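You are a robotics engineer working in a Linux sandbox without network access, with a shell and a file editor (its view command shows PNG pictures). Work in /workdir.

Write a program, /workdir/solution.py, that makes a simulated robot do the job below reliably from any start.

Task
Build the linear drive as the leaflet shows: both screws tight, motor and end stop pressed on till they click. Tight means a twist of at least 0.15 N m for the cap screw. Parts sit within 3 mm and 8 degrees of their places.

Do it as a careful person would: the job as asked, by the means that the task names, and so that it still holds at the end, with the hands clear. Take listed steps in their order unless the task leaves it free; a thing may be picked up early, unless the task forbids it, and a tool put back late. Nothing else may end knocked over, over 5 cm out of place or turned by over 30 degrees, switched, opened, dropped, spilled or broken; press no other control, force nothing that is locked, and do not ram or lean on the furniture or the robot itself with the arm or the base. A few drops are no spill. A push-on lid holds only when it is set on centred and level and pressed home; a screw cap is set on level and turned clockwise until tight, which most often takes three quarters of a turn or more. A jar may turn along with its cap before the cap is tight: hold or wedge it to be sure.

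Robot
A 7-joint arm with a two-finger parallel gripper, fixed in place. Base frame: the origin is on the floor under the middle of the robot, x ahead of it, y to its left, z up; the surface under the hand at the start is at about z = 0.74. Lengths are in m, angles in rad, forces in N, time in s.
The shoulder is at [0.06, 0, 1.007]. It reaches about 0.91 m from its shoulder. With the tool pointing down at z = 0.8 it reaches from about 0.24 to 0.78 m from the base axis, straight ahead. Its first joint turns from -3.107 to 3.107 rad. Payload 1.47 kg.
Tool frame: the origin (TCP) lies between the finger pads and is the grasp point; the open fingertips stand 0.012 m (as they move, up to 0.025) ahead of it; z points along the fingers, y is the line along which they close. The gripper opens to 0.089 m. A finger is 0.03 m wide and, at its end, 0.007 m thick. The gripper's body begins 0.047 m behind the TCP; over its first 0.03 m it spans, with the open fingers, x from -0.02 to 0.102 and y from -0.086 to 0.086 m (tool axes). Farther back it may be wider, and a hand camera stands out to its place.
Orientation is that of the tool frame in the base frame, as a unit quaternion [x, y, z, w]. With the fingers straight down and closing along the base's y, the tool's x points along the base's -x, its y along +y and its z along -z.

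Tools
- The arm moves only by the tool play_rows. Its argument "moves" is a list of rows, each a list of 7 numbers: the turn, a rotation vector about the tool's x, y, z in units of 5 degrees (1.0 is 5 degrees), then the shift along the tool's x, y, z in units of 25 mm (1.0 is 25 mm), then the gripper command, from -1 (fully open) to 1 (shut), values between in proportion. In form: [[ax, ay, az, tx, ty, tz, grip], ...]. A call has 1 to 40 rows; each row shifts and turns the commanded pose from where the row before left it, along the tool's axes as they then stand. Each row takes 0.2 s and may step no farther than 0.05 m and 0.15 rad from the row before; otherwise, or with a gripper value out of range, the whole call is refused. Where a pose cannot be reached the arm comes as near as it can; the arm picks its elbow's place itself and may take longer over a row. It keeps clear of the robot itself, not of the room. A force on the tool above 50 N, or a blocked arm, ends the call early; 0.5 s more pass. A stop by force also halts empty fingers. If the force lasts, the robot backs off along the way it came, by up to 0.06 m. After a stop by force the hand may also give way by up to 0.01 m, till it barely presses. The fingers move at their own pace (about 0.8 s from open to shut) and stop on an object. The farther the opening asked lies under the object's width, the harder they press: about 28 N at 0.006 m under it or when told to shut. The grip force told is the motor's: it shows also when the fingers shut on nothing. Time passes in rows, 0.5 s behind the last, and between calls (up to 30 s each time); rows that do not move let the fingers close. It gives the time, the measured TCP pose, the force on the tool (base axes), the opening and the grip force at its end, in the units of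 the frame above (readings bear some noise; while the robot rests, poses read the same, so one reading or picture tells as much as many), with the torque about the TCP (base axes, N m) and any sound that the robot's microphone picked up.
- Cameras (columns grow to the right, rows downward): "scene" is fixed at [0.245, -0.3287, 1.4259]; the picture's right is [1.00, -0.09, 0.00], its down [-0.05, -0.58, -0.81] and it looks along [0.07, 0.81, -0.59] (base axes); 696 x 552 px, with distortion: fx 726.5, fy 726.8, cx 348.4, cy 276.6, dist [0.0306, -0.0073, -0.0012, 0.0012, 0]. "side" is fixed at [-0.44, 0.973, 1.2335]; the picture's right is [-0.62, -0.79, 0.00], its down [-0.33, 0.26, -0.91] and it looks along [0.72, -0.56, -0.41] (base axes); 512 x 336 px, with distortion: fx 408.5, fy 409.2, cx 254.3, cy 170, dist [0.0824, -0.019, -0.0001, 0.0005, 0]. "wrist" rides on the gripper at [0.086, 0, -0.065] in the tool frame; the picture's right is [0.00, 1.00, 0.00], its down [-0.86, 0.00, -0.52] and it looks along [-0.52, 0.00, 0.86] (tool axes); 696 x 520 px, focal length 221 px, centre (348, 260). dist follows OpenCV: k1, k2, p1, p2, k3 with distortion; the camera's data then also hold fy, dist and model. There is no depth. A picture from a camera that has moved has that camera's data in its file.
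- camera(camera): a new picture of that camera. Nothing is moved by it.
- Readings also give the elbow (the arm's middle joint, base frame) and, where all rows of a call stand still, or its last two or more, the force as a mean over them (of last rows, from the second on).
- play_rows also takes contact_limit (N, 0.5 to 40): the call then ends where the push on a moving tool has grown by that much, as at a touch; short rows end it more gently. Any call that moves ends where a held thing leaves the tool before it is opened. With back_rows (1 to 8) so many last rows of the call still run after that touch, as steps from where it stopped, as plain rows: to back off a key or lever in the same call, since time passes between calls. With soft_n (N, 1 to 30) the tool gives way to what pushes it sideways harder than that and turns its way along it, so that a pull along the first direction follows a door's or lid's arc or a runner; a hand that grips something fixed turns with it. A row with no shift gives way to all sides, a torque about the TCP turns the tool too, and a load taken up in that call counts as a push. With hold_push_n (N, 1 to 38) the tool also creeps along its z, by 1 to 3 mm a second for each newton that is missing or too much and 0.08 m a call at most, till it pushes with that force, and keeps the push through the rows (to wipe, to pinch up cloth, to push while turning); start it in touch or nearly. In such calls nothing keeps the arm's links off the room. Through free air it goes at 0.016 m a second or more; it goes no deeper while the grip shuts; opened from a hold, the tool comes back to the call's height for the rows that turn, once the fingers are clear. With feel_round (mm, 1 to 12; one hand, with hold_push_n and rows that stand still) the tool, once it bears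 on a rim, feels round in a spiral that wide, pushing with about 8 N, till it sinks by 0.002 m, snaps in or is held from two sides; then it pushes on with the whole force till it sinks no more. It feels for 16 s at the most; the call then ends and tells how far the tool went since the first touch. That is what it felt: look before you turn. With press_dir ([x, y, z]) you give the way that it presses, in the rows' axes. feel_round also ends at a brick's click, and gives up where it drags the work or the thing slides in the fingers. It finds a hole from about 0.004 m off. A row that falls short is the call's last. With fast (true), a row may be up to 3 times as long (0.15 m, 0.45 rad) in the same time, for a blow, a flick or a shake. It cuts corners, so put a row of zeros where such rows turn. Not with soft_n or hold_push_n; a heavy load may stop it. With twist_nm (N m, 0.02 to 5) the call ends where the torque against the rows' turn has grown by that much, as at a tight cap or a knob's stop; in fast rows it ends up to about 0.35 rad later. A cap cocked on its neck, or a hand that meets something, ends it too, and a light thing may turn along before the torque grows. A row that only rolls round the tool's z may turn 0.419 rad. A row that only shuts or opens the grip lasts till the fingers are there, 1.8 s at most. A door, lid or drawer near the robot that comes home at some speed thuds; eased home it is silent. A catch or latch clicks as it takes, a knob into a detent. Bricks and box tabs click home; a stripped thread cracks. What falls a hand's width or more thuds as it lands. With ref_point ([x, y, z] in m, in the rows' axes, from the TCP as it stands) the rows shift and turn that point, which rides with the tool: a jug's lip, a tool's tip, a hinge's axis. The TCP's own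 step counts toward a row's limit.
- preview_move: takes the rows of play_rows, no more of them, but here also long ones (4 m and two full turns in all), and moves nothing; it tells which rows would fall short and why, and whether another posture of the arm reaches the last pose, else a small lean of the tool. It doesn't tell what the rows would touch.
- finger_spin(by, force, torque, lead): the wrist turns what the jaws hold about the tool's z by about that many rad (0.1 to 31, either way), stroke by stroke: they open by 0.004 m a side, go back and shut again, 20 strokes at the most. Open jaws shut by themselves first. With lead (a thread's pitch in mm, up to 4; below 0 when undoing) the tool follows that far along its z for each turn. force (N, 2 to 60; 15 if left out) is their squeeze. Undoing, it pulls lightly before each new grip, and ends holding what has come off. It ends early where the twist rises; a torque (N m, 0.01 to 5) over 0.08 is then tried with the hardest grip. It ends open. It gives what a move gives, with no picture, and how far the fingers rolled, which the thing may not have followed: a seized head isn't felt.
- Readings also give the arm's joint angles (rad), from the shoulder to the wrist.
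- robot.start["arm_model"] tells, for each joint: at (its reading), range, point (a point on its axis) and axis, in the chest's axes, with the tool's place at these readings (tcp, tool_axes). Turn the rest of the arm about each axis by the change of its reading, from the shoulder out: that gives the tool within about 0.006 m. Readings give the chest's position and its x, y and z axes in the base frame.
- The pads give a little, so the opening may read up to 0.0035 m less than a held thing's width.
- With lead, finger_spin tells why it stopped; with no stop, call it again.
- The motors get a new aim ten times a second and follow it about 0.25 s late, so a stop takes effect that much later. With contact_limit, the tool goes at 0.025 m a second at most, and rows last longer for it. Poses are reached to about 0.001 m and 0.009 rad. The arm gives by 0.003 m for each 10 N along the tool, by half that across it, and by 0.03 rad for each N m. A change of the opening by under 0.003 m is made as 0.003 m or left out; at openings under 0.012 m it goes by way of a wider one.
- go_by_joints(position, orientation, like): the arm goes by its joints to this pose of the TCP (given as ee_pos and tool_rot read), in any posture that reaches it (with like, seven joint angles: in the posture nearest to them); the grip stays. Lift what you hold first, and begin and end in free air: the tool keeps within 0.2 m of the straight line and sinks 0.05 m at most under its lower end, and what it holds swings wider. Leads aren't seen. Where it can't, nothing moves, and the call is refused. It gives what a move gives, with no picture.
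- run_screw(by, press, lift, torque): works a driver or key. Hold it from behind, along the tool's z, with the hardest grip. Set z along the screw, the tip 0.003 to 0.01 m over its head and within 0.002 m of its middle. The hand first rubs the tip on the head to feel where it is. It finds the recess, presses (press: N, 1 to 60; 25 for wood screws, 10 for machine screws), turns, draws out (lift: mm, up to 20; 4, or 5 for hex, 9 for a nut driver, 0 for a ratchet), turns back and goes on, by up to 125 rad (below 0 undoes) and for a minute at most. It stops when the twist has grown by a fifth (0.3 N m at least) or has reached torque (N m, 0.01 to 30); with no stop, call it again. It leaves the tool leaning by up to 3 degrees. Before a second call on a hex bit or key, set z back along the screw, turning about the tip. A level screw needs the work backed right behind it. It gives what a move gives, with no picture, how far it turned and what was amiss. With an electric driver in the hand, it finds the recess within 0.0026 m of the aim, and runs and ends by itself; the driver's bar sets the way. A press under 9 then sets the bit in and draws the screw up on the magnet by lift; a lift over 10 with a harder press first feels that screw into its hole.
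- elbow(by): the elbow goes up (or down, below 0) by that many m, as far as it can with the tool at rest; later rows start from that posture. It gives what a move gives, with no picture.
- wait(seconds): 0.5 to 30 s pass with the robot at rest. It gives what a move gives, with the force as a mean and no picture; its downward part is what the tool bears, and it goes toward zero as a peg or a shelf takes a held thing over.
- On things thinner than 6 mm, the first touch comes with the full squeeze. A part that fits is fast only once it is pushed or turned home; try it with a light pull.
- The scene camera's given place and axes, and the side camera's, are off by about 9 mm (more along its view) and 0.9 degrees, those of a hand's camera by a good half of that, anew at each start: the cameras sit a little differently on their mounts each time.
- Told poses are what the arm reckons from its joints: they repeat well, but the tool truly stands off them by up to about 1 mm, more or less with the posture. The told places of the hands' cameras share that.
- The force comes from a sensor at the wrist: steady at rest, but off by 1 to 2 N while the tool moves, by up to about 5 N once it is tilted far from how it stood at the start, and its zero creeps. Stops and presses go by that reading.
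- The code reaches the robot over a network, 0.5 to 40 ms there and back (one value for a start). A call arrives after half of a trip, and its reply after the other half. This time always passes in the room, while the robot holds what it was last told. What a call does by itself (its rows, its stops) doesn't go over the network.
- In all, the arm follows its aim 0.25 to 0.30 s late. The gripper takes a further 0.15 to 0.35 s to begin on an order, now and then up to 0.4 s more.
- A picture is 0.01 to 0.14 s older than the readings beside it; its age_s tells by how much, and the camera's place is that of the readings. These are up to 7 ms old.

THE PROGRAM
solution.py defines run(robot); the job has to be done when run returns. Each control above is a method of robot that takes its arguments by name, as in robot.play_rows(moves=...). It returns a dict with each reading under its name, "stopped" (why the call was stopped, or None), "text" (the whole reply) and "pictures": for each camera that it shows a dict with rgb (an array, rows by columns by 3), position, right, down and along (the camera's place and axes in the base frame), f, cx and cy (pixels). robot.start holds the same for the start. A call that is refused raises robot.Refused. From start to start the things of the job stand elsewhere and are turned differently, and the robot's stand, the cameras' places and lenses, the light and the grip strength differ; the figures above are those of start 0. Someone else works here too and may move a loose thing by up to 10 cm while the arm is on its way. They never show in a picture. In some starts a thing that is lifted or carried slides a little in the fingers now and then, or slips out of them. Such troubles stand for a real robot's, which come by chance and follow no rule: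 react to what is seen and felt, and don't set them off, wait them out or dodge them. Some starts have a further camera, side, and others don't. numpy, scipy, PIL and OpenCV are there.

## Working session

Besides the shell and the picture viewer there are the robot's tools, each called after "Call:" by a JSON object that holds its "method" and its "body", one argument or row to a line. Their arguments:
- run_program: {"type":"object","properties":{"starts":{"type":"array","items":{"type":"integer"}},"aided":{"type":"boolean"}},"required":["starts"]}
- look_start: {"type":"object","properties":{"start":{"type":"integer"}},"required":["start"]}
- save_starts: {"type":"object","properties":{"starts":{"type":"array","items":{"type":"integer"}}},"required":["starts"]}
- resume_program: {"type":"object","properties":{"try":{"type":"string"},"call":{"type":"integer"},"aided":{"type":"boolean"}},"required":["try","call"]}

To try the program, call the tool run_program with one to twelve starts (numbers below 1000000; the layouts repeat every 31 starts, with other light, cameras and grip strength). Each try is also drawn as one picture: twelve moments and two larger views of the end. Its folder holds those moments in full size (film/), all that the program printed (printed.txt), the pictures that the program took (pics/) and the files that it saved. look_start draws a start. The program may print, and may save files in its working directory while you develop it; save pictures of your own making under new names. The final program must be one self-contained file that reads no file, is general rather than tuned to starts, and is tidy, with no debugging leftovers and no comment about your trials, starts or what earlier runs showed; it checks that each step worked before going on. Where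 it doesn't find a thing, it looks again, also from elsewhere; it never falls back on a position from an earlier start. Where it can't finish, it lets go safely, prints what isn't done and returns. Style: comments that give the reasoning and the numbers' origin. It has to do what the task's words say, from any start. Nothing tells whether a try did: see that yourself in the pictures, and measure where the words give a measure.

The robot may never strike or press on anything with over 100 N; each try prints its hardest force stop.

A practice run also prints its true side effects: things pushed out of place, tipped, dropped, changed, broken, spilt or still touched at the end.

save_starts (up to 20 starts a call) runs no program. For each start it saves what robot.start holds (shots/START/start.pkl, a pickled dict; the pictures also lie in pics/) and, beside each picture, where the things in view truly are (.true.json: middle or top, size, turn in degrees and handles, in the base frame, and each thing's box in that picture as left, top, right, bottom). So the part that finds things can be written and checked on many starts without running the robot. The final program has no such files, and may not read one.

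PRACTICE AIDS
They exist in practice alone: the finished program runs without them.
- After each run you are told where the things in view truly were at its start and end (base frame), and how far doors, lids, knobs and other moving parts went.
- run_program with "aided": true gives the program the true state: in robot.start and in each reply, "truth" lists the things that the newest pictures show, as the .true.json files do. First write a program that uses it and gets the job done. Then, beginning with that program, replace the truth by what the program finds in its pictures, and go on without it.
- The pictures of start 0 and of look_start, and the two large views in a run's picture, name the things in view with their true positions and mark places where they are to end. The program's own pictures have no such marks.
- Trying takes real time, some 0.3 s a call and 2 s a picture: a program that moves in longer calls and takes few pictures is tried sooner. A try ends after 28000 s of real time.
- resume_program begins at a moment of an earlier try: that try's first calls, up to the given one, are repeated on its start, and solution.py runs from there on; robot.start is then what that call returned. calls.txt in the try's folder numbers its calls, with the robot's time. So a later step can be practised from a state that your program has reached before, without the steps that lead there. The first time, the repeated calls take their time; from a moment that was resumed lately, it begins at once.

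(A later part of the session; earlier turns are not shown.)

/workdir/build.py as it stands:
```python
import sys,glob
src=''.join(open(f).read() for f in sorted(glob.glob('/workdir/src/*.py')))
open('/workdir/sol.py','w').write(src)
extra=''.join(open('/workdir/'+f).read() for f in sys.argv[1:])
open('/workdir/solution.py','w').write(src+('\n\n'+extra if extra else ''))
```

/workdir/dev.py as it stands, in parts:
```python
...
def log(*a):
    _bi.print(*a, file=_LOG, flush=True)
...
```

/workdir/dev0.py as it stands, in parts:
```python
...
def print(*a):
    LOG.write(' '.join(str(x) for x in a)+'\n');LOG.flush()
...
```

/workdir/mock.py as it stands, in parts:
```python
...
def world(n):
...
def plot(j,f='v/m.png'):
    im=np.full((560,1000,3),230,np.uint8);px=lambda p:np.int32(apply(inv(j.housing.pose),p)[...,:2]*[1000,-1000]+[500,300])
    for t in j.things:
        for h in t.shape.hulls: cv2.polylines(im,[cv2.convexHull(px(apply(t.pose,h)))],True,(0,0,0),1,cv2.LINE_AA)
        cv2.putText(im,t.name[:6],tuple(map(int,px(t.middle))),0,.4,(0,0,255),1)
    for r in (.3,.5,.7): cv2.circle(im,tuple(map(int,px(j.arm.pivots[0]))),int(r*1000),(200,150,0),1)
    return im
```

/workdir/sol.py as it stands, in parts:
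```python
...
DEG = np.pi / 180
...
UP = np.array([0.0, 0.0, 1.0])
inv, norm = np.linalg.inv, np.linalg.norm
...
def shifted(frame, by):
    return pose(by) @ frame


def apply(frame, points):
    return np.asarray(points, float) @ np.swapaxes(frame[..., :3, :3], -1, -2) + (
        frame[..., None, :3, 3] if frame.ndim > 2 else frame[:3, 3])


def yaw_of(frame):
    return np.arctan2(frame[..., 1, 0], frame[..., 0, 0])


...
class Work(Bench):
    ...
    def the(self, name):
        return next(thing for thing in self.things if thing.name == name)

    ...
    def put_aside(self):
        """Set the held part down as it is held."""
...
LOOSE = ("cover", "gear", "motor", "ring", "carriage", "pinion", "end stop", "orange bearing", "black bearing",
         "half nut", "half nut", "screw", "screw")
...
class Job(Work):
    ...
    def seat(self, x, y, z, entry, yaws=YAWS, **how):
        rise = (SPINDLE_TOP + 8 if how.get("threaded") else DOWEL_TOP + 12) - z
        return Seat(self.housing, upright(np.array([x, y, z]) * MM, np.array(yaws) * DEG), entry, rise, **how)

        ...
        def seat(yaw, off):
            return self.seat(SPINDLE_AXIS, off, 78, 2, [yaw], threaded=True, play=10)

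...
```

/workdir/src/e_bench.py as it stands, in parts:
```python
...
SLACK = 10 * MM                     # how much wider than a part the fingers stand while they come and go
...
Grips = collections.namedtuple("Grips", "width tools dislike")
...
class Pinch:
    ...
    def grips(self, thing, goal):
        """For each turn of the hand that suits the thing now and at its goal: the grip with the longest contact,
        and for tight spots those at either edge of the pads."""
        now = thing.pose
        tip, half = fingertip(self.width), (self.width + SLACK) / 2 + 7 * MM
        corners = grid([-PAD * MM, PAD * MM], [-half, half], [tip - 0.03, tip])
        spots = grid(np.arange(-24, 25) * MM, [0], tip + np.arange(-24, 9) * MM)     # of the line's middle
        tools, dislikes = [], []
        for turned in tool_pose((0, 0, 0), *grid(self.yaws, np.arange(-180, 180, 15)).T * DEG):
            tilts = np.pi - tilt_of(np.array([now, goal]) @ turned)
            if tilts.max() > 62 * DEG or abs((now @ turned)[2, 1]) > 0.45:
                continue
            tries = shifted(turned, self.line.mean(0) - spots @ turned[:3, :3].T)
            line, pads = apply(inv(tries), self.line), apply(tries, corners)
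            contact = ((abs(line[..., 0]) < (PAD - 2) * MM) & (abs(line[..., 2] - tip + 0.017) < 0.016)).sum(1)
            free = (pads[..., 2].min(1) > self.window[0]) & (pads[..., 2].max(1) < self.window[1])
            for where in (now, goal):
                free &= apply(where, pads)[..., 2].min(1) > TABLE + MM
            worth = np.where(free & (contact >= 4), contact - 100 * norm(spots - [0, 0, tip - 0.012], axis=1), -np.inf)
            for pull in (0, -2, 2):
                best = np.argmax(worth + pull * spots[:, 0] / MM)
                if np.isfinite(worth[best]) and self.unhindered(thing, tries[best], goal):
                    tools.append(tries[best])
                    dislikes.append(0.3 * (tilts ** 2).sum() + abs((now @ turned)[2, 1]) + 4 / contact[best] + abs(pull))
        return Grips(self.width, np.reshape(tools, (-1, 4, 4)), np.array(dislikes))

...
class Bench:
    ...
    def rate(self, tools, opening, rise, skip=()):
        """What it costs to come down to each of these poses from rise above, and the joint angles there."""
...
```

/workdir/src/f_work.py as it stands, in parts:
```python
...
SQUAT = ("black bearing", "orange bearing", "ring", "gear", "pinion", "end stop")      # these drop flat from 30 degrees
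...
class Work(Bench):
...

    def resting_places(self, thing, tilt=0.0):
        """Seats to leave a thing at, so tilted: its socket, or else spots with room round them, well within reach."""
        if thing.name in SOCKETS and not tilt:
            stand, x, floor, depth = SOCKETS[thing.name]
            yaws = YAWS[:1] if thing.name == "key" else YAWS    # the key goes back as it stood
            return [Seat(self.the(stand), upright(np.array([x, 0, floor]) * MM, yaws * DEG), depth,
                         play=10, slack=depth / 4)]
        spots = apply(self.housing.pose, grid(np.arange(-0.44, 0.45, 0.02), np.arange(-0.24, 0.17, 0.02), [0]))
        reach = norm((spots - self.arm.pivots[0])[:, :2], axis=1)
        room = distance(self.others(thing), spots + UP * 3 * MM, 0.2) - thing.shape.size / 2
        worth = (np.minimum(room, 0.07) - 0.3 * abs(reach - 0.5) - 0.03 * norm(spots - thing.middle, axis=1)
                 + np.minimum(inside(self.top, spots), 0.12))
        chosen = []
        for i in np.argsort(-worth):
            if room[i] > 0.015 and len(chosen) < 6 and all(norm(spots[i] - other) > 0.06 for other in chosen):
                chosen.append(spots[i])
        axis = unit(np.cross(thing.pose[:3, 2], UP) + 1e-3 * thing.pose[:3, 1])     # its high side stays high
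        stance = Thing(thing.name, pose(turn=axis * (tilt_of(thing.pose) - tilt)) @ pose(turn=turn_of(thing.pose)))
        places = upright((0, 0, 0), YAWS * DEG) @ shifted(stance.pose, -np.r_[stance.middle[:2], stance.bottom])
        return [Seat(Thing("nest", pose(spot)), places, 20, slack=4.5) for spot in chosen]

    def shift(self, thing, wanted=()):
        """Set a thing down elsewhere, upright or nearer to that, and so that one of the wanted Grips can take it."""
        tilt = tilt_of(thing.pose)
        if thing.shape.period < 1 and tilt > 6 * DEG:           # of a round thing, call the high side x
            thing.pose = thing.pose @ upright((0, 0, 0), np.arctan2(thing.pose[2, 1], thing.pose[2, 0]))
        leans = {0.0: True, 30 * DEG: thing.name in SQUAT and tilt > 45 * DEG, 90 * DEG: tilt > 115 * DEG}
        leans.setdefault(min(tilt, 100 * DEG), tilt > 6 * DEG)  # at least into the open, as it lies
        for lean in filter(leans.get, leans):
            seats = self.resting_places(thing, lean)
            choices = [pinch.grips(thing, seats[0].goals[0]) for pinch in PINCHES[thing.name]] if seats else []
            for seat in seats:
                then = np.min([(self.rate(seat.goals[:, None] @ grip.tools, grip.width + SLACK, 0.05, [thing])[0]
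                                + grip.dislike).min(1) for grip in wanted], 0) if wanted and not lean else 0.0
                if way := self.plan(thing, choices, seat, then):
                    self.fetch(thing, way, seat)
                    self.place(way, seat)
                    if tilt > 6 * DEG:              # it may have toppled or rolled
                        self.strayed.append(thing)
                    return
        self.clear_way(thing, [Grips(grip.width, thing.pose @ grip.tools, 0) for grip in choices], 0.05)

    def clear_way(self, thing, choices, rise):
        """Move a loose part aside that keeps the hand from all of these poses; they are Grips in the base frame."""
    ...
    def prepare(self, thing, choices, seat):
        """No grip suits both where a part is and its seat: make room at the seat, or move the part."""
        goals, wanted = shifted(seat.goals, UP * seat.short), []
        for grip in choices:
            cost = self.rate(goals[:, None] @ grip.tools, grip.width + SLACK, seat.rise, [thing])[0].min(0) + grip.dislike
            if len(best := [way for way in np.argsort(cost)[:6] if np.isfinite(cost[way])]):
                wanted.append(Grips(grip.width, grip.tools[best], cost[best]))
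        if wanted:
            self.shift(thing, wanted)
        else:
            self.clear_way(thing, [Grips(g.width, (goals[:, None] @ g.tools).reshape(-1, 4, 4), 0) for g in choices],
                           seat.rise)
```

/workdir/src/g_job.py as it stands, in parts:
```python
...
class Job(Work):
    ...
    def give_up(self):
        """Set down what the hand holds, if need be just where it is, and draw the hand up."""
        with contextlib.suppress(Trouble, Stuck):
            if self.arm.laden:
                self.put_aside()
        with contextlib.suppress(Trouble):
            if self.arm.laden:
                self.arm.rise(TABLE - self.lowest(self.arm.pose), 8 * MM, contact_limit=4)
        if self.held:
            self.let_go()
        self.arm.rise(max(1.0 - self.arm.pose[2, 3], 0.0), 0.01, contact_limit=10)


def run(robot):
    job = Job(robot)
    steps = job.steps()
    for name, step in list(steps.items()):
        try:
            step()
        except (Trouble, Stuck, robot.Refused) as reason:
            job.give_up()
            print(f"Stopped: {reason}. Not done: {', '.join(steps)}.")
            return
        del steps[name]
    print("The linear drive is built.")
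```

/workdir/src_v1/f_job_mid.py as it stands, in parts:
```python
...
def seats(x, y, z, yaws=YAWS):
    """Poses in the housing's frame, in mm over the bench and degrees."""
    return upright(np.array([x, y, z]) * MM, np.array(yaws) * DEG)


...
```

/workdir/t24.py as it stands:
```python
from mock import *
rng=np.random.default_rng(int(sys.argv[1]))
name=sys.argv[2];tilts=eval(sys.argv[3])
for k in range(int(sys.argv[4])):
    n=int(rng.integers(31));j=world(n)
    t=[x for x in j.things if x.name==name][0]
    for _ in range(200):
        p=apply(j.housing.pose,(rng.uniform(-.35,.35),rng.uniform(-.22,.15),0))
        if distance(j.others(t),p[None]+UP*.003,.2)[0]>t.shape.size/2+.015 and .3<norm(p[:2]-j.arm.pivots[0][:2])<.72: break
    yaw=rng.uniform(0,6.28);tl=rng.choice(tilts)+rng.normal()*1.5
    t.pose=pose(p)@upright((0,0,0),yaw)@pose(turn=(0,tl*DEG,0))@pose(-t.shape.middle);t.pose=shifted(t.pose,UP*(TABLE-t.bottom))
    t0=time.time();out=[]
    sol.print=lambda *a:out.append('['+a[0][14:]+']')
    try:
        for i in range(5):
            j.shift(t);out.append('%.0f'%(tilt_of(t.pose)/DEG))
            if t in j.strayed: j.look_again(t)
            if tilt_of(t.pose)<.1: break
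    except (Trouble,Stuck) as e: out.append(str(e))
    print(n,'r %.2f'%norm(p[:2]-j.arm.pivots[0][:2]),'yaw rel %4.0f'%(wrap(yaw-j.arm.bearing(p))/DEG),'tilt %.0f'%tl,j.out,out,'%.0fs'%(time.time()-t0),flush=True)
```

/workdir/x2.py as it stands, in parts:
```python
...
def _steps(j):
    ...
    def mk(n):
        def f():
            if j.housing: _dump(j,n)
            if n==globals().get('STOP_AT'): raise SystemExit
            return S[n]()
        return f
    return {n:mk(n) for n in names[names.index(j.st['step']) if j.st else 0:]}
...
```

```bash
cd /workdir; python - <<'EOF'
def sub(f,a,b):
    s=open(f).read();assert s.count(a)==1,(f,a,s.count(a));open(f,'w').write(s.replace(a,b))
sub('src/e_bench.py','np.arange(-180, 180, 15)).T * DEG):','np.arange(-180, 180, 7.5)).T * DEG):')
sub('src/f_work.py','''            for seat in seats:
                then = np.min([(self.rate(seat.goals[:, None] @ grip.tools, grip.width + SLACK, 0.05, [thing])[0]
                                + grip.dislike).min(1) for grip in wanted], 0) if wanted and not lean else 0.0
''','''            for seat in seats:
                then = np.min([(self.rate(seat.goals[:, None] @ grip.tools, grip.width + SLACK, 0.05, [thing])[0]
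                                + grip.dislike).min(1) for grip in wanted], 0) if wanted else 0.0
''')
sub('src/f_work.py','''                    return
        self.clear_way(thing, [Grips(grip.width, thing.pose''','''                    return
            wanted = self.suited(thing, choices, seats[0], 40) if seats and not lean and thing.name not in SQUAT else ()
        self.clear_way(thing, [Grips(grip.width, thing.pose''')
sub('src/f_work.py','''        goals, wanted = shifted(seat.goals, UP * seat.short), []
        for grip in choices:
            cost = self.rate(goals[:, None] @ grip.tools, grip.width + SLACK, seat.rise, [thing])[0].min(0) + grip.dislike
            if len(best := [way for way in np.argsort(cost)[:6] if np.isfinite(cost[way])]):
                wanted.append(Grips(grip.width, grip.tools[best], cost[best]))
        if wanted:
            self.shift(thing, wanted)
        else:
            self.clear_way(thing, [Grips(g.width, (goals[:, None] @ g.tools).reshape(-1, 4, 4), 0) for g in choices],
                           seat.rise)''','''        if wanted := self.suited(thing, choices, seat, 6):
            self.shift(thing, wanted)
        else:
            goals = shifted(seat.goals, UP * seat.short)[:, None]
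            self.clear_way(thing, [Grips(g.width, (goals @ g.tools).reshape(-1, 4, 4), 0) for g in choices], seat.rise)''')
sub('src/f_work.py','''    def resting_places(self''','''    def suited(self, thing, choices, seat, count):
        """Of these Grips, the best few with which the hand has room at a seat."""
        goals, found = shifted(seat.goals, UP * seat.short)[:, None], []
        for width, tools, dislike in (grip for grip in choices if len(grip.tools)):
            cost = self.rate(goals @ tools, width + SLACK, seat.rise, [thing])[0].min(0) + dislike
            if best := [way for way in np.argsort(cost)[:count] if np.isfinite(cost[way])]:
                found.append(Grips(width, tools[best], cost[best]))
        return found

    def resting_places(self''')
EOF
python build.py
(python t24.py 1 screw "[76,89]" 8 > a.txt 2>&1 &) ; python t24.py 2 screw "[76,89]" 8 > b.txt 2>&1; sleep 15; cat a.txt b.txt
```

```text
14 r 0.43 yaw rel  -54 tilt 90 ['>scre:2.2'] ['0'] 1s
26 r 0.62 yaw rel   -6 tilt 76 ['>scre:1.5'] ['0'] 1s
0 r 0.58 yaw rel  -83 tilt 85 ['>scre:1.5', '>scre:1.1'] ['85', '0'] 27s
2 r 0.44 yaw rel   -2 tilt 89 ['>scre:1.6', '>scre:1.2'] ['89', '0'] 16s
9 r 0.66 yaw rel  -36 tilt 75 ['>scre:1.3', '>scre:0.9'] ['75', '0'] 41s
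27 r 0.43 yaw rel  -99 tilt 77 ['>scre:4.2', '>scre:0.9'] ['77', '0'] 13s
23 r 0.44 yaw rel  144 tilt 88 ['>scre:3.6'] ['0'] 9s
12 r 0.53 yaw rel  144 tilt 90 ['>scre:3.8'] ['0'] 1s
25 r 0.62 yaw rel  157 tilt 77 ['>scre:0.9'] ['0'] 27s
6 r 0.60 yaw rel  174 tilt 88 ['>scre:1.5', '>scre:1.1'] ['88', '0'] 5s
10 r 0.65 yaw rel -133 tilt 74 ['>scre:1.1'] ['0'] 29s
28 r 0.55 yaw rel  -22 tilt 89 ['>scre:1.6', '>scre:1.2'] ['89', '0'] 24s
16 r 0.43 yaw rel  136 tilt 85 ['>scre:1.1'] ['0'] 2s
19 r 0.45 yaw rel  -96 tilt 90 ['>scre:1.5', '>scre:1.2'] ['90', '0'] 9s
2 r 0.33 yaw rel   72 tilt 76 ['>scre:1.1'] ['0'] 10s
18 r 0.62 yaw rel -108 tilt 88 ['>scre:1.1'] ['0'] 7s
```

```bash
cd /workdir; awk '/INSTALL cover/{p=1} p' runs/028_start91/log.txt | sed 's/  */ /g' | cut -c1-170 | head -14; cat > t25.py <<'EOF'
from mock import *
out=[]
for n in range(31):
    j=world(n);r={t.name:norm((t.middle-j.arm.pivots[0])[:2]) for t in j.things if t.name in LOOSE}
    out.append('%d:%.2f(%s %.2f)'%(n,r['cover'],max(r,key=r.get)[:5],max(r.values())))
print(*out)
j=world(29);c=j.the('cover');print(apply(inv(j.housing.pose),c.middle),yaw_of(inv(j.housing.pose)@c.pose)/DEG,j.arm.pivots[0])
cv2.imwrite('v/m.png',plot(j))
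EOF
python t25.py; python mock.py "[29]"
```

```text
236 320s INSTALL cover
 CLEAR WAY cover
 !! 236 320s clear_way Trouble('the hand has no room for the cover')
 236 320s LOOK AGAIN cover [0.6412 0.4848 0.7477] lastfit 0.77 208 (-0.8 0.8 -0.3|-0 tilt 0/0)
 closely cover 1.78 [0.6415 0.4847 0.7477]
 257 345s found cover [0.6415 0.4847 0.7477] (-0.5 0.7 -0.3|-0 tilt 0/0)
 CLEAR WAY cover
 !! 257 345s clear_way Trouble('the hand has no room for the cover')
 257 345s LOOK AGAIN cover [0.6415 0.4847 0.7477] lastfit 0.81 1173 (-0.5 0.7 -0.3|-0 tilt 0/0)
 closely cover 1.79 [0.6416 0.4845 0.7477]
 278 402s found cover [0.6416 0.4845 0.7477] (-0.4 0.5 -0.3|-0 tilt 0/0)
 CLEAR WAY cover
 !! 278 402s clear_way Trouble('the hand has no room for the cover')
 278 402s LOOK AGAIN cover [0.6416 0.4845 0.7477] lastfit 0.82 1170 (-0.4 0.5 -0.3|-0 tilt 0/0)
0:0.70(end s 0.71) 1:0.65(half  0.72) 2:0.70(cover 0.70) 3:0.67(cover 0.67) 4:0.73(end s 0.75) 5:0.73(cover 0.73) 6:0.63(cover 0.63) 7:0.75(cover 0.75) 8:0.67(cover 0.67) 9:0.74(cover 0.74) 10:0.71(half  0.72) 11:0.64(end s 0.83) 12:0.77(screw 0.78) 13:0.75(half  0.77) 14:0.81(cover 0.81) 15:0.68(black 0.69) 16:0.73(motor 0.78) 17:0.79(cover 0.79) 18:0.76(cover 0.76) 19:0.80(cover 0.80) 20:0.82(cover 0.82) 21:0.65(end s 0.72) 22:0.82(cover 0.82) 23:0.65(half  0.73) 24:0.71(half  0.77) 25:0.75(cover 0.75) 26:0.73(cover 0.73) 27:0.72(cover 0.72) 28:0.72(pinio 0.75) 29:0.76(cover 0.76) 30:0.70(motor 0.78)
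[-0.334  0.112  0.008] 171.99999999999997 [0.06  0.    1.007]
29 pini:3.2 >cove:0.8 half:2.1 >half:0.9 | 61s 
```

View /workdir/v/m.png

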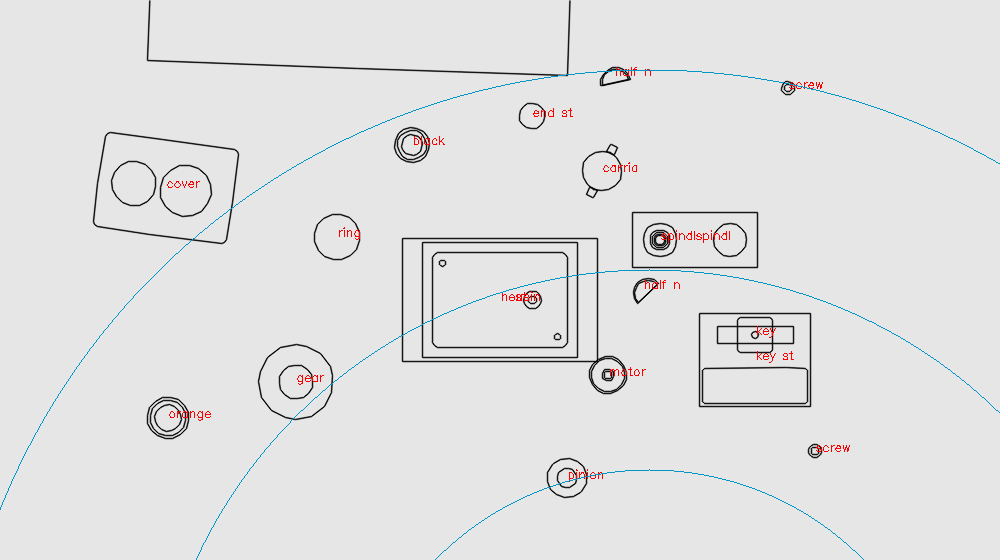

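```bash
cd /workdir; python - <<'EOF'
def sub(f,a,b):
    s=open(f).read();assert s.count(a)==1,(f,a,s.count(a));open(f,'w').write(s.replace(a,b))
sub('src/g_job.py','''        except (Trouble, Stuck, robot.Refused) as reason:
            job.give_up()
            print(f"Stopped: {reason}. Not done: {', '.join(steps)}.")
''','''        except Exception as reason:                 # whatever it is, the hand must let go safely
            print(f"Stopped: {reason}. Not done: {', '.join(steps)}.")
            job.give_up()
''')
sub('src/g_job.py','''        with contextlib.suppress(Trouble, Stuck):
            if self.arm.laden:
                self.put_aside()''','''        with contextlib.suppress(Exception):
            if self.arm.laden:
                self.put_aside()''')
sub('x2.py','''            return S[n]()
''','''            try: return S[n]()
            except Exception as e:
                if not isinstance(e,(Trouble,Stuck)): log(_tb.format_exc())
                else: log('STUCK',repr(e))
                raise
''')
EOF
python build.py; (python mock.py "[0,20]" > a.txt 2>&1 &); python mock.py "[14,22]"; sleep 20; cat a.txt; python build.py dev.py x2.py
```

```text
14 pini:2.3 >cove:1.2 >half:0.4 >half:0.6 | 103s 
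22 >cove:1.3 | 52s 
0 | 50s 
20 >cove:1.1 >half:0.6 | 56s 
```

Call:
{"method": "run_program", "body": {
  "starts": [107,110,112,113,115,122,131,123,105,117],
  "aided": true
}}

```text
start 107: the program ran to its end; ended at 1100 s after 737 calls; force stops 0; side effects: none; picture: runs/035_start107/film.png
truly, at the start (base frame, m): small black ball bearing middle [0.17, 0.508, 0.745], turned -135.0 degrees; white gear wheel middle [0.072, 0.678, 0.751], turned -76.0 degrees; brass pinion middle [0.479, 0.614, 0.752], turned 167.0 degrees; short threaded spindle middle [0.46, 0.516, 0.835], turned -45.0 degrees; blue housing cover middle [0.153, 0.809, 0.748], turned -66.0 degrees; large orange ball bearing middle [0.0, 0.577, 0.746], turned -48.0 degrees; red buffer ring middle [0.311, 0.396, 0.745], turned 90.0 degrees; bronze half nut middle [0.138, 0.565, 0.753], turned -162.0 degrees; bronze half nut middle [0.411, 0.675, 0.753], turned -11.0 degrees; green nut carriage middle [0.14, 0.424, 0.757], turned -127.0 degrees; cap screw middle [0.424, 0.264, 0.75], turned -134.0 degrees; cap screw middle [0.195, 0.471, 0.75], turned -143.0 degrees; yellow end stop middle [0.301, 0.306, 0.749], turned 173.0 degrees; black motor middle [0.279, 0.488, 0.778], turned -179.0 degrees; tee handled hex key middle [0.46, 0.382, 0.798], turned -45.0 degrees; gear housing middle [0.304, 0.587, 0.77], turned -45.0 degrees
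truly, at the end (base frame, m): small black ball bearing middle [0.29, 0.602, 0.756], turned -165.0 degrees; white gear wheel middle [0.29, 0.602, 0.773], turned -77.0 degrees; brass pinion middle [0.327, 0.563, 0.774], turned -98.0 degrees; short threaded spindle middle [0.291, 0.601, 0.842], turned -18.0 degrees; blue housing cover middle [0.304, 0.587, 0.795], turned -45.0 degrees; large orange ball bearing middle [0.29, 0.602, 0.802], turned -48.0 degrees; red buffer ring middle [0.311, 0.396, 0.745], turned 90.0 degrees; bronze half nut middle [0.138, 0.565, 0.753], turned -162.0 degrees; bronze half nut middle [0.411, 0.675, 0.753], turned -11.0 degrees; green nut carriage middle [0.14, 0.424, 0.757], turned -127.0 degrees; cap screw middle [0.237, 0.602, 0.789], turned -110.0 degrees; cap screw middle [0.371, 0.572, 0.789], turned -179.0 degrees; yellow end stop middle [0.301, 0.306, 0.749], turned 173.0 degrees; black motor middle [0.279, 0.488, 0.778], turned -179.0 degrees; gear housing middle [0.304, 0.587, 0.77], turned -45.0 degrees; tee handled hex key middle [0.458, 0.384, 0.798], turned -45.0 degrees
Trying again: the cover is not where it was.
Trying again: the orange bearing won't go home.
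Stopped: there is no room to set the orange bearing down. Not done: the orange bearing, the ring, the half nuts, the carriage, the motor, the end stop.

start 110: the program ran to its end; ended at 1180 s after 789 calls; force stops 0; side effects: none; picture: runs/035_start110/film.png
truly, at the start (base frame, m): small black ball bearing middle [0.587, 0.331, 0.745], turned -106.0 degrees; white gear wheel middle [0.383, 0.49, 0.751], turned -109.0 degrees; brass pinion middle [0.687, 0.194, 0.752], turned 49.0 degrees; short threaded spindle middle [0.59, 0.04, 0.835], turned -90.0 degrees; blue housing cover middle [0.634, 0.547, 0.748], turned -117.0 degrees; large orange ball bearing middle [0.659, 0.283, 0.746], turned -33.0 degrees; red buffer ring middle [0.357, -0.039, 0.745], turned -171.0 degrees; bronze half nut middle [0.645, 0.008, 0.753], turned 117.0 degrees; bronze half nut middle [0.379, 0.283, 0.753], turned 105.0 degrees; green nut carriage middle [0.417, 0.115, 0.757], turned -26.0 degrees; cap screw middle [0.679, 0.101, 0.75], turned 21.0 degrees; cap screw middle [0.647, 0.118, 0.75], turned 107.0 degrees; yellow end stop middle [0.669, -0.136, 0.749], turned 123.0 degrees; black motor middle [0.412, 0.194, 0.778], turned 147.0 degrees; gear housing middle [0.53, 0.2, 0.77], turned -90.0 degrees
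truly, at the end (base frame, m): small black ball bearing middle [0.53, 0.22, 0.756], turned -92.0 degrees; white gear wheel middle [0.53, 0.22, 0.773], turned -113.0 degrees; brass pinion middle [0.53, 0.168, 0.774], turned 21.0 degrees; short threaded spindle middle [0.53, 0.22, 0.841], turned -49.0 degrees; blue housing cover middle [0.53, 0.2, 0.795], turned -90.0 degrees; large orange ball bearing middle [0.53, 0.22, 0.802], turned -64.0 degrees; red buffer ring middle [0.531, 0.22, 0.813], turned -172.0 degrees; bronze half nut middle [0.538, 0.22, 0.831], turned 1.0 degrees; bronze half nut middle [0.523, 0.22, 0.831], turned -179.0 degrees; green nut carriage middle [0.53, 0.22, 0.835], turned -94.0 degrees; cap screw middle [0.493, 0.258, 0.789], turned 47.0 degrees; cap screw middle [0.566, 0.142, 0.789], turned 97.0 degrees; yellow end stop middle [0.531, 0.219, 0.928], turned -162.0 degrees; black motor middle [0.53, 0.167, 0.815], turned 131.0 degrees; gear housing middle [0.53, 0.2, 0.77], turned -90.0 degrees; tee handled hex key middle [0.495, -0.055, 0.798], turned -90.0 degrees
The linear drive is built.

start 112: the program ran to its end; ended at 1338 s after 890 calls; force stops 0; side effects: none; picture: runs/035_start112/film.png
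truly, at the start (base frame, m): small black ball bearing middle [0.446, 0.515, 0.745], turned -68.0 degrees; white gear wheel middle [0.606, 0.484, 0.751], turned -105.0 degrees; brass pinion middle [0.46, 0.207, 0.752], turned 48.0 degrees; short threaded spindle middle [0.69, 0.04, 0.835], turned -90.0 degrees; blue housing cover middle [0.754, 0.406, 0.748], turned -86.0 degrees; large orange ball bearing middle [0.585, 0.369, 0.746], turned -172.0 degrees; red buffer ring middle [0.489, 0.082, 0.745], turned -171.0 degrees; bronze half nut middle [0.44, -0.085, 0.753], turned 40.0 degrees; bronze half nut middle [0.453, -0.157, 0.753], turned -152.0 degrees; green nut carriage middle [0.538, 0.276, 0.757], turned 14.0 degrees; cap screw middle [0.416, 0.137, 0.75], turned -132.0 degrees; cap screw middle [0.539, -0.154, 0.75], turned -16.0 degrees; yellow end stop middle [0.774, 0.171, 0.749], turned 164.0 degrees; black motor middle [0.428, 0.001, 0.778], turned -8.0 degrees; gear housing middle [0.63, 0.2, 0.77], turned -90.0 degrees
truly, at the end (base frame, m): small black ball bearing middle [0.63, 0.22, 0.756], turned -83.0 degrees; white gear wheel middle [0.63, 0.22, 0.774], turned -149.0 degrees; brass pinion middle [0.63, 0.167, 0.774], turned 13.0 degrees; short threaded spindle middle [0.631, 0.221, 0.841], turned -92.0 degrees; blue housing cover middle [0.63, 0.2, 0.795], turned -90.0 degrees; large orange ball bearing middle [0.63, 0.22, 0.802], turned 157.0 degrees; red buffer ring middle [0.63, 0.221, 0.813], turned 159.0 degrees; bronze half nut middle [0.638, 0.221, 0.831], turned -1.0 degrees; bronze half nut middle [0.623, 0.221, 0.831], turned 179.0 degrees; green nut carriage middle [0.631, 0.221, 0.835], turned 90.0 degrees; cap screw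 middle [0.593, 0.257, 0.789], turned -123.0 degrees; cap screw middle [0.667, 0.142, 0.789], turned -23.0 degrees; yellow end stop middle [0.631, 0.222, 0.929], turned -166.0 degrees; black motor middle [0.631, 0.167, 0.815], turned -38.0 degrees; gear housing middle [0.63, 0.2, 0.77], turned -90.0 degrees; tee handled hex key middle [0.597, -0.055, 0.798], turned -90.0 degrees
Trying again: the carriage has been moved.
Trying again: a part has slipped out of the fingers.
The linear drive is built.

start 113: the program ran to its end; ended at 984 s after 731 calls; force stops 0; side effects: none; picture: runs/035_start113/film.png
truly, at the start (base frame, m): small black ball bearing middle [0.468, 0.593, 0.745], turned 131.0 degrees; white gear wheel middle [0.142, 0.606, 0.751], turned 4.0 degrees; brass pinion middle [0.227, 0.68, 0.752], turned -178.0 degrees; short threaded spindle middle [0.53, 0.445, 0.835], turned -45.0 degrees; blue housing cover middle [0.202, 0.807, 0.748], turned 41.0 degrees; large orange ball bearing middle [0.251, 0.442, 0.746], turned 36.0 degrees; red buffer ring middle [0.203, 0.51, 0.745], turned -128.0 degrees; bronze half nut middle [0.577, 0.162, 0.753], turned -85.0 degrees; bronze half nut middle [0.641, 0.377, 0.753], turned 113.0 degrees; green nut carriage middle [0.16, 0.419, 0.757], turned 80.0 degrees; cap screw middle [0.269, 0.351, 0.75], turned -36.0 degrees; cap screw middle [0.44, 0.379, 0.75], turned -170.0 degrees; yellow end stop middle [0.337, 0.276, 0.749], turned 161.0 degrees; black motor middle [0.666, 0.323, 0.778], turned -171.0 degrees; tee handled hex key middle [0.53, 0.311, 0.798], turned -45.0 degrees; gear housing middle [0.375, 0.516, 0.77], turned -45.0 degrees
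truly, at the end (base frame, m): small black ball bearing middle [0.361, 0.531, 0.756], turned 160.0 degrees; white gear wheel middle [0.361, 0.531, 0.773], turned -27.0 degrees; brass pinion middle [0.398, 0.494, 0.774], turned 164.0 degrees; short threaded spindle middle [0.362, 0.531, 0.841], turned -29.0 degrees; blue housing cover middle [0.375, 0.517, 0.795], turned -45.0 degrees; large orange ball bearing middle [0.251, 0.442, 0.746], turned 36.0 degrees; red buffer ring middle [0.203, 0.51, 0.745], turned -128.0 degrees; bronze half nut middle [0.577, 0.162, 0.753], turned -85.0 degrees; bronze half nut middle [0.641, 0.377, 0.753], turned 113.0 degrees; green nut carriage middle [0.16, 0.419, 0.757], turned 80.0 degrees; cap screw middle [0.308, 0.531, 0.79], turned 13.0 degrees; cap screw middle [0.442, 0.502, 0.789], turned -161.0 degrees; yellow end stop middle [0.358, 0.26, 0.749], turned 166.0 degrees; black motor middle [0.666, 0.323, 0.778], turned -171.0 degrees; tee handled hex key middle [0.351, 0.234, 0.749], turned 35.0 degrees; gear housing middle [0.375, 0.517, 0.77], turned -45.0 degrees
Stopped: row 1 steps farther than a row can; nothing moved. Not done: tightening the screws, the orange bearing, the ring, the half nuts, the carriage, the motor, the end stop.

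start 115: the program ran to its end; ended at 729 s after 539 calls; force stops 0; side effects: none; picture: runs/035_start115/film.png
truly, at the start (base frame, m): small black ball bearing middle [0.495, 0.134, 0.745], turned -89.0 degrees; white gear wheel middle [0.418, 0.525, 0.751], turned 111.0 degrees; brass pinion middle [0.647, 0.189, 0.752], turned 0.0 degrees; short threaded spindle middle [0.59, 0.14, 0.835], turned -90.0 degrees; blue housing cover middle [0.597, 0.624, 0.748], turned 173.0 degrees; large orange ball bearing middle [0.36, 0.376, 0.746], turned -73.0 degrees; red buffer ring middle [0.398, 0.161, 0.745], turned 127.0 degrees; bronze half nut middle [0.649, 0.38, 0.753], turned -94.0 degrees; bronze half nut middle [0.305, 0.456, 0.753], turned -112.0 degrees; green nut carriage middle [0.473, -0.098, 0.757], turned -173.0 degrees; cap screw middle [0.562, -0.02, 0.75], turned -19.0 degrees; cap screw middle [0.421, -0.002, 0.757], turned 88.0 degrees; yellow end stop middle [0.742, 0.133, 0.749], turned -6.0 degrees; black motor middle [0.731, 0.195, 0.778], turned 146.0 degrees; tee handled hex key middle [0.495, 0.045, 0.798], turned -90.0 degrees; gear housing middle [0.53, 0.3, 0.77], turned -90.0 degrees
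truly, at the end (base frame, m): small black ball bearing middle [0.53, 0.32, 0.756], turned -29.0 degrees; white gear wheel middle [0.529, 0.32, 0.773], turned 101.0 degrees; brass pinion middle [0.529, 0.267, 0.774], turned 3.0 degrees; short threaded spindle middle [0.529, 0.32, 0.841], turned -76.0 degrees; blue housing cover middle [0.53, 0.3, 0.795], turned -90.0 degrees; large orange ball bearing middle [0.36, 0.376, 0.746], turned -73.0 degrees; red buffer ring middle [0.398, 0.161, 0.745], turned 127.0 degrees; bronze half nut middle [0.649, 0.38, 0.753], turned -94.0 degrees; bronze half nut middle [0.305, 0.456, 0.753], turned -112.0 degrees; green nut carriage middle [0.473, -0.098, 0.757], turned -173.0 degrees; cap screw middle [0.566, 0.242, 0.793], turned -62.0 degrees; cap screw middle [0.493, 0.357, 0.797], turned -134.0 degrees; yellow end stop middle [0.742, 0.133, 0.749], turned -6.0 degrees; black motor middle [0.731, 0.195, 0.778], turned 146.0 degrees; tee handled hex key middle [0.579, 0.111, 0.75], turned -107.0 degrees; gear housing middle [0.53, 0.3, 0.77], turned -90.0 degrees
Stopped: row 1 steps farther than a row can; nothing moved. Not done: tightening the screws, the orange bearing, the ring, the half nuts, the carriage, the motor, the end stop.

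start 122: the program ran to its end; ended at 991 s after 490 calls; force stops 0; side effects: none; picture: runs/035_start122/film.png
truly, at the start (base frame, m): small black ball bearing middle [0.685, 0.238, 0.745], turned -39.0 degrees; white gear wheel middle [0.448, 0.354, 0.751], turned -41.0 degrees; brass pinion middle [0.352, 0.083, 0.752], turned -31.0 degrees; short threaded spindle middle [0.59, -0.01, 0.835], turned -90.0 degrees; blue housing cover middle [0.642, 0.484, 0.748], turned 82.0 degrees; large orange ball bearing middle [0.412, 0.482, 0.746], turned -143.0 degrees; red buffer ring middle [0.593, 0.313, 0.745], turned 35.0 degrees; bronze half nut middle [0.542, 0.007, 0.753], turned 43.0 degrees; bronze half nut middle [0.755, 0.036, 0.753], turned 12.0 degrees; green nut carriage middle [0.659, 0.048, 0.757], turned 65.0 degrees; cap screw middle [0.742, -0.138, 0.75], turned 135.0 degrees; cap screw middle [0.379, -0.165, 0.75], turned -123.0 degrees; yellow end stop middle [0.714, 0.118, 0.749], turned 109.0 degrees; black motor middle [0.455, 0.042, 0.778], turned -81.0 degrees; gear housing middle [0.53, 0.15, 0.77], turned -90.0 degrees
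truly, at the end (base frame, m): small black ball bearing middle [0.53, 0.171, 0.756], turned 6.0 degrees; white gear wheel middle [0.53, 0.171, 0.773], turned -56.0 degrees; brass pinion middle [0.53, 0.117, 0.774], turned -19.0 degrees; short threaded spindle middle [0.53, 0.169, 0.842], turned -58.0 degrees; blue housing cover middle [0.642, 0.484, 0.748], turned 82.0 degrees; large orange ball bearing middle [0.412, 0.482, 0.746], turned -143.0 degrees; red buffer ring middle [0.593, 0.313, 0.745], turned 35.0 degrees; bronze half nut middle [0.542, 0.007, 0.753], turned 43.0 degrees; bronze half nut middle [0.755, 0.036, 0.753], turned 12.0 degrees; green nut carriage middle [0.659, 0.048, 0.757], turned 65.0 degrees; cap screw middle [0.742, -0.138, 0.75], turned 135.0 degrees; cap screw middle [0.379, -0.165, 0.75], turned -123.0 degrees; yellow end stop middle [0.714, 0.118, 0.749], turned 109.0 degrees; black motor middle [0.455, 0.042, 0.778], turned -81.0 degrees; leaflet middle [0.856, 0.283, 0.873], turned -92.0 degrees; gear housing middle [0.53, 0.15, 0.77], turned -90.0 degrees
Trying again: the hand has no room for the cover.
Trying again: the hand has no room for the cover.
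Trying again: the hand has no room for the cover.
Trying again: the hand has no room for the cover.
Trying again: the hand has no room for the cover.
Trying again: the hand has no room for the cover.
Trying again: the hand has no room for the cover.
Trying again: the hand has no room for the cover.
Trying again: the hand has no room for the cover.
Trying again: the hand has no room for the cover.
Trying again: the hand has no room for the cover.
Trying again: the hand has no room for the cover.
Stopped: the hand has no room for the cover. Not done: the cover, setting in the screws, tightening the screws, the orange bearing, the ring, the half nuts, the carriage, the motor, the end stop.

start 131: the program ran to its end; ended at 1450 s after 955 calls; force stops 0; side effects: none; picture: runs/035_start131/film.png
truly, at the start (base frame, m): small black ball bearing middle [0.317, 0.638, 0.745], turned -17.0 degrees; white gear wheel middle [-0.034, 0.713, 0.751], turned -97.0 degrees; brass pinion middle [0.285, 0.348, 0.752], turned 150.0 degrees; short threaded spindle middle [0.46, 0.445, 0.835], turned -45.0 degrees; blue housing cover middle [0.161, 0.746, 0.748], turned -39.0 degrees; large orange ball bearing middle [0.123, 0.461, 0.746], turned 112.0 degrees; red buffer ring middle [0.171, 0.56, 0.745], turned -43.0 degrees; bronze half nut middle [0.257, 0.403, 0.753], turned 1.0 degrees; bronze half nut middle [0.047, 0.463, 0.753], turned 136.0 degrees; green nut carriage middle [0.301, 0.268, 0.757], turned 118.0 degrees; cap screw middle [0.212, 0.378, 0.75], turned -176.0 degrees; cap screw middle [0.409, 0.467, 0.745], turned 170.0 degrees; yellow end stop middle [0.405, 0.196, 0.749], turned -76.0 degrees; black motor middle [0.57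, 0.495, 0.778], turned -78.0 degrees; tee handled hex key middle [0.46, 0.311, 0.798], turned -45.0 degrees
truly, at the end (base frame, m): white gear wheel middle [0.29, 0.53, 0.773], turned -104.0 degrees; brass pinion middle [0.327, 0.492, 0.774], turned -174.0 degrees; short threaded spindle middle [0.291, 0.53, 0.842], turned -42.0 degrees; blue housing cover middle [0.304, 0.516, 0.795], turned -46.0 degrees; large orange ball bearing middle [0.291, 0.53, 0.802], turned 112.0 degrees; red buffer ring middle [0.29, 0.53, 0.813], turned -42.0 degrees; bronze half nut middle [0.296, 0.536, 0.831], turned 45.0 degrees; bronze half nut middle [0.285, 0.525, 0.831], turned -136.0 degrees; green nut carriage middle [0.29, 0.53, 0.835], turned 133.0 degrees; cap screw middle [0.371, 0.501, 0.789], turned 141.0 degrees; cap screw middle [0.238, 0.531, 0.789], turned -99.0 degrees; yellow end stop middle [0.291, 0.529, 0.929], turned 14.0 degrees; black motor middle [0.327, 0.493, 0.815], turned -35.0 degrees; gear housing middle [0.304, 0.516, 0.77], turned -45.0 degrees; tee handled hex key middle [0.459, 0.311, 0.798], turned -45.0 degrees; leaflet middle [0.459, 0.757, 0.873], turned -53.0 degrees
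The linear drive is built.

start 123: the program ran to its end; ended at 295 s after 204 calls; force stops 0; side effects: none; picture: runs/035_start123/film.png
truly, at the start (base frame, m): small black ball bearing middle [0.239, 0.315, 0.745], turned -42.0 degrees; white gear wheel middle [0.026, 0.664, 0.751], turned 48.0 degrees; brass pinion middle [0.134, 0.465, 0.752], turned -36.0 degrees; short threaded spindle middle [0.495, 0.41, 0.835], turned -45.0 degrees; blue housing cover middle [0.227, 0.675, 0.748], turned 126.0 degrees; large orange ball bearing middle [0.074, 0.531, 0.746], turned 115.0 degrees; red buffer ring middle [0.091, 0.408, 0.745], turned 63.0 degrees; bronze half nut middle [0.255, 0.384, 0.753], turned -84.0 degrees; bronze half nut middle [0.448, 0.52, 0.753], turned -80.0 degrees; green nut carriage middle [0.418, 0.174, 0.757], turned 73.0 degrees; cap screw middle [0.323, 0.352, 0.75], turned 116.0 degrees; cap screw middle [0.389, 0.397, 0.755], turned -63.0 degrees; yellow end stop middle [0.415, 0.333, 0.749], turned 135.0 degrees; black motor middle [0.668, 0.496, 0.778], turned -51.0 degrees; gear housing middle [0.339, 0.481, 0.77], turned -45.0 degrees
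truly, at the end (base frame, m): small black ball bearing middle [0.239, 0.315, 0.745], turned -42.0 degrees; white gear wheel middle [0.026, 0.664, 0.751], turned 48.0 degrees; brass pinion middle [0.134, 0.465, 0.752], turned -36.0 degrees; short threaded spindle middle [0.495, 0.41, 0.835], turned -45.0 degrees; blue housing cover middle [0.227, 0.675, 0.748], turned 126.0 degrees; large orange ball bearing middle [0.074, 0.531, 0.746], turned 115.0 degrees; red buffer ring middle [0.091, 0.408, 0.745], turned 63.0 degrees; bronze half nut middle [0.255, 0.384, 0.753], turned -84.0 degrees; bronze half nut middle [0.448, 0.52, 0.753], turned -80.0 degrees; green nut carriage middle [0.418, 0.174, 0.757], turned 73.0 degrees; cap screw middle [0.323, 0.352, 0.75], turned 116.0 degrees; cap screw middle [0.389, 0.397, 0.755], turned -63.0 degrees; yellow end stop middle [0.415, 0.333, 0.749], turned 135.0 degrees; black motor middle [0.668, 0.496, 0.778], turned -51.0 degrees; leaflet middle [0.339, 0.827, 0.873], turned -44.0 degrees; gear housing middle [0.339, 0.481, 0.77], turned -45.0 degrees
Stopped: the screw is nowhere to be seen. Not done: finding the parts, the black bearing, the gears, the spindle, the cover, setting in the screws, tightening the screws, the orange bearing, the ring, the half nuts, the carriage, the motor, the end stop.

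start 105: the program ran to its end; ended at 973 s after 479 calls; force stops 0; side effects: none; picture: runs/035_start105/film.png
truly, at the start (base frame, m): small black ball bearing middle [0.02, 0.475, 0.745], turned -14.0 degrees; white gear wheel middle [0.01, 0.639, 0.751], turned 175.0 degrees; brass pinion middle [0.236, 0.67, 0.752], turned 16.0 degrees; short threaded spindle middle [0.46, 0.445, 0.835], turned -45.0 degrees; blue housing cover middle [0.17, 0.758, 0.748], turned 44.0 degrees; large orange ball bearing middle [0.134, 0.623, 0.746], turned -72.0 degrees; red buffer ring middle [0.208, 0.283, 0.745], turned 77.0 degrees; bronze half nut middle [0.29, 0.269, 0.753], turned -40.0 degrees; bronze half nut middle [0.261, 0.354, 0.753], turned 174.0 degrees; green nut carriage middle [0.207, 0.395, 0.757], turned 75.0 degrees; cap screw middle [0.564, 0.528, 0.75], turned 47.0 degrees; cap screw middle [0.589, 0.577, 0.75], turned -18.0 degrees; yellow end stop middle [0.367, 0.193, 0.749], turned -66.0 degrees; black motor middle [0.49, 0.175, 0.778], turned -108.0 degrees; tee handled hex key middle [0.46, 0.311, 0.798], turned -45.0 degrees
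truly, at the end (base frame, m): small black ball bearing middle [0.29, 0.53, 0.756], turned -15.0 degrees; white gear wheel middle [0.29, 0.53, 0.773], turned 169.0 degrees; brass pinion middle [0.327, 0.493, 0.774], turned 32.0 degrees; short threaded spindle middle [0.291, 0.53, 0.842], turned -10.0 degrees; blue housing cover middle [0.17, 0.758, 0.748], turned 44.0 degrees; large orange ball bearing middle [0.134, 0.623, 0.746], turned -72.0 degrees; red buffer ring middle [0.208, 0.283, 0.745], turned 77.0 degrees; bronze half nut middle [0.29, 0.269, 0.753], turned -40.0 degrees; bronze half nut middle [0.261, 0.354, 0.753], turned 174.0 degrees; green nut carriage middle [0.207, 0.395, 0.757], turned 75.0 degrees; cap screw middle [0.564, 0.528, 0.75], turned 47.0 degrees; cap screw middle [0.589, 0.577, 0.75], turned -18.0 degrees; yellow end stop middle [0.367, 0.193, 0.749], turned -66.0 degrees; black motor middle [0.49, 0.175, 0.778], turned -108.0 degrees; leaflet middle [0.384, 0.838, 0.873], turned -51.0 degrees; gear housing middle [0.304, 0.516, 0.77], turned -45.0 degrees
Trying again: the hand has no room for the cover.
Trying again: the hand has no room for the cover.
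Trying again: the hand has no room for the cover.
Trying again: the hand has no room for the cover.
Trying again: the hand has no room for the cover.
Trying again: the hand has no room for the cover.
Trying again: the hand has no room for the cover.
Trying again: the hand has no room for the cover.
Trying again: the hand has no room for the cover.
Trying again: the hand has no room for the cover.
Trying again: the hand has no room for the cover.
Trying again: the hand has no room for the cover.
Stopped: the hand has no room for the cover. Not done: the cover, setting in the screws, tightening the screws, the orange bearing, the ring, the half nuts, the carriage, the motor, the end stop.

start 117: the program ran to its end; ended at 1879 s after 1259 calls; force stops 0; side effects: none; picture: runs/035_start117/film.png
truly, at the start (base frame, m): small black ball bearing middle [0.569, 0.478, 0.745], turned 71.0 degrees; white gear wheel middle [0.217, 0.564, 0.751], turned 41.0 degrees; brass pinion middle [0.104, 0.467, 0.752], turned 178.0 degrees; short threaded spindle middle [0.601, 0.375, 0.835], turned -45.0 degrees; blue housing cover middle [0.349, 0.645, 0.748], turned 109.0 degrees; large orange ball bearing middle [0.247, 0.719, 0.746], turned 151.0 degrees; red buffer ring middle [0.337, 0.275, 0.745], turned -166.0 degrees; bronze half nut middle [0.421, 0.349, 0.753], turned 6.0 degrees; bronze half nut middle [0.718, 0.396, 0.753], turned 4.0 degrees; green nut carriage middle [0.463, 0.223, 0.757], turned -37.0 degrees; cap screw middle [0.536, 0.158, 0.75], turned 102.0 degrees; cap screw middle [0.298, 0.336, 0.75], turned -84.0 degrees; yellow end stop middle [0.448, 0.13, 0.749], turned 86.0 degrees; black motor middle [0.504, 0.077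, 0.778], turned -127.0 degrees; gear housing middle [0.445, 0.445, 0.77], turned -45.0 degrees; tee handled hex key middle [0.601, 0.24, 0.798], turned -45.0 degrees
truly, at the end (base frame, m): small black ball bearing middle [0.431, 0.46, 0.756], turned 99.0 degrees; white gear wheel middle [0.431, 0.46, 0.773], turned 11.0 degrees; brass pinion middle [0.469, 0.422, 0.774], turned 164.0 degrees; short threaded spindle middle [0.432, 0.459, 0.842], turned -49.0 degrees; blue housing cover middle [0.445, 0.446, 0.795], turned -45.0 degrees; large orange ball bearing middle [0.431, 0.46, 0.802], turned 172.0 degrees; red buffer ring middle [0.337, 0.275, 0.745], turned -166.0 degrees; bronze half nut middle [0.421, 0.349, 0.753], turned 6.0 degrees; bronze half nut middle [0.718, 0.396, 0.753], turned 4.0 degrees; green nut carriage middle [0.463, 0.223, 0.757], turned -37.0 degrees; cap screw middle [0.512, 0.43, 0.789], turned 5.0 degrees; cap screw middle [0.379, 0.46, 0.789], turned 59.0 degrees; yellow end stop middle [0.448, 0.13, 0.749], turned 86.0 degrees; black motor middle [0.504, 0.077, 0.778], turned -127.0 degrees; gear housing middle [0.445, 0.446, 0.77], turned -45.0 degrees; leaflet middle [0.621, 0.649, 0.873], turned -46.0 degrees
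Trying again: a part has slipped out of the fingers.
Trying again: a part has slipped out of the fingers.
Trying again: the fingers met something on their way to the screw.
Trying again: a part has slipped out of the fingers.
Trying again: the orange bearing won't go home.
Stopped: there is no room to set the orange bearing down. Not done: the orange bearing, the ring, the half nuts, the carriage, the motor, the end stop.
```

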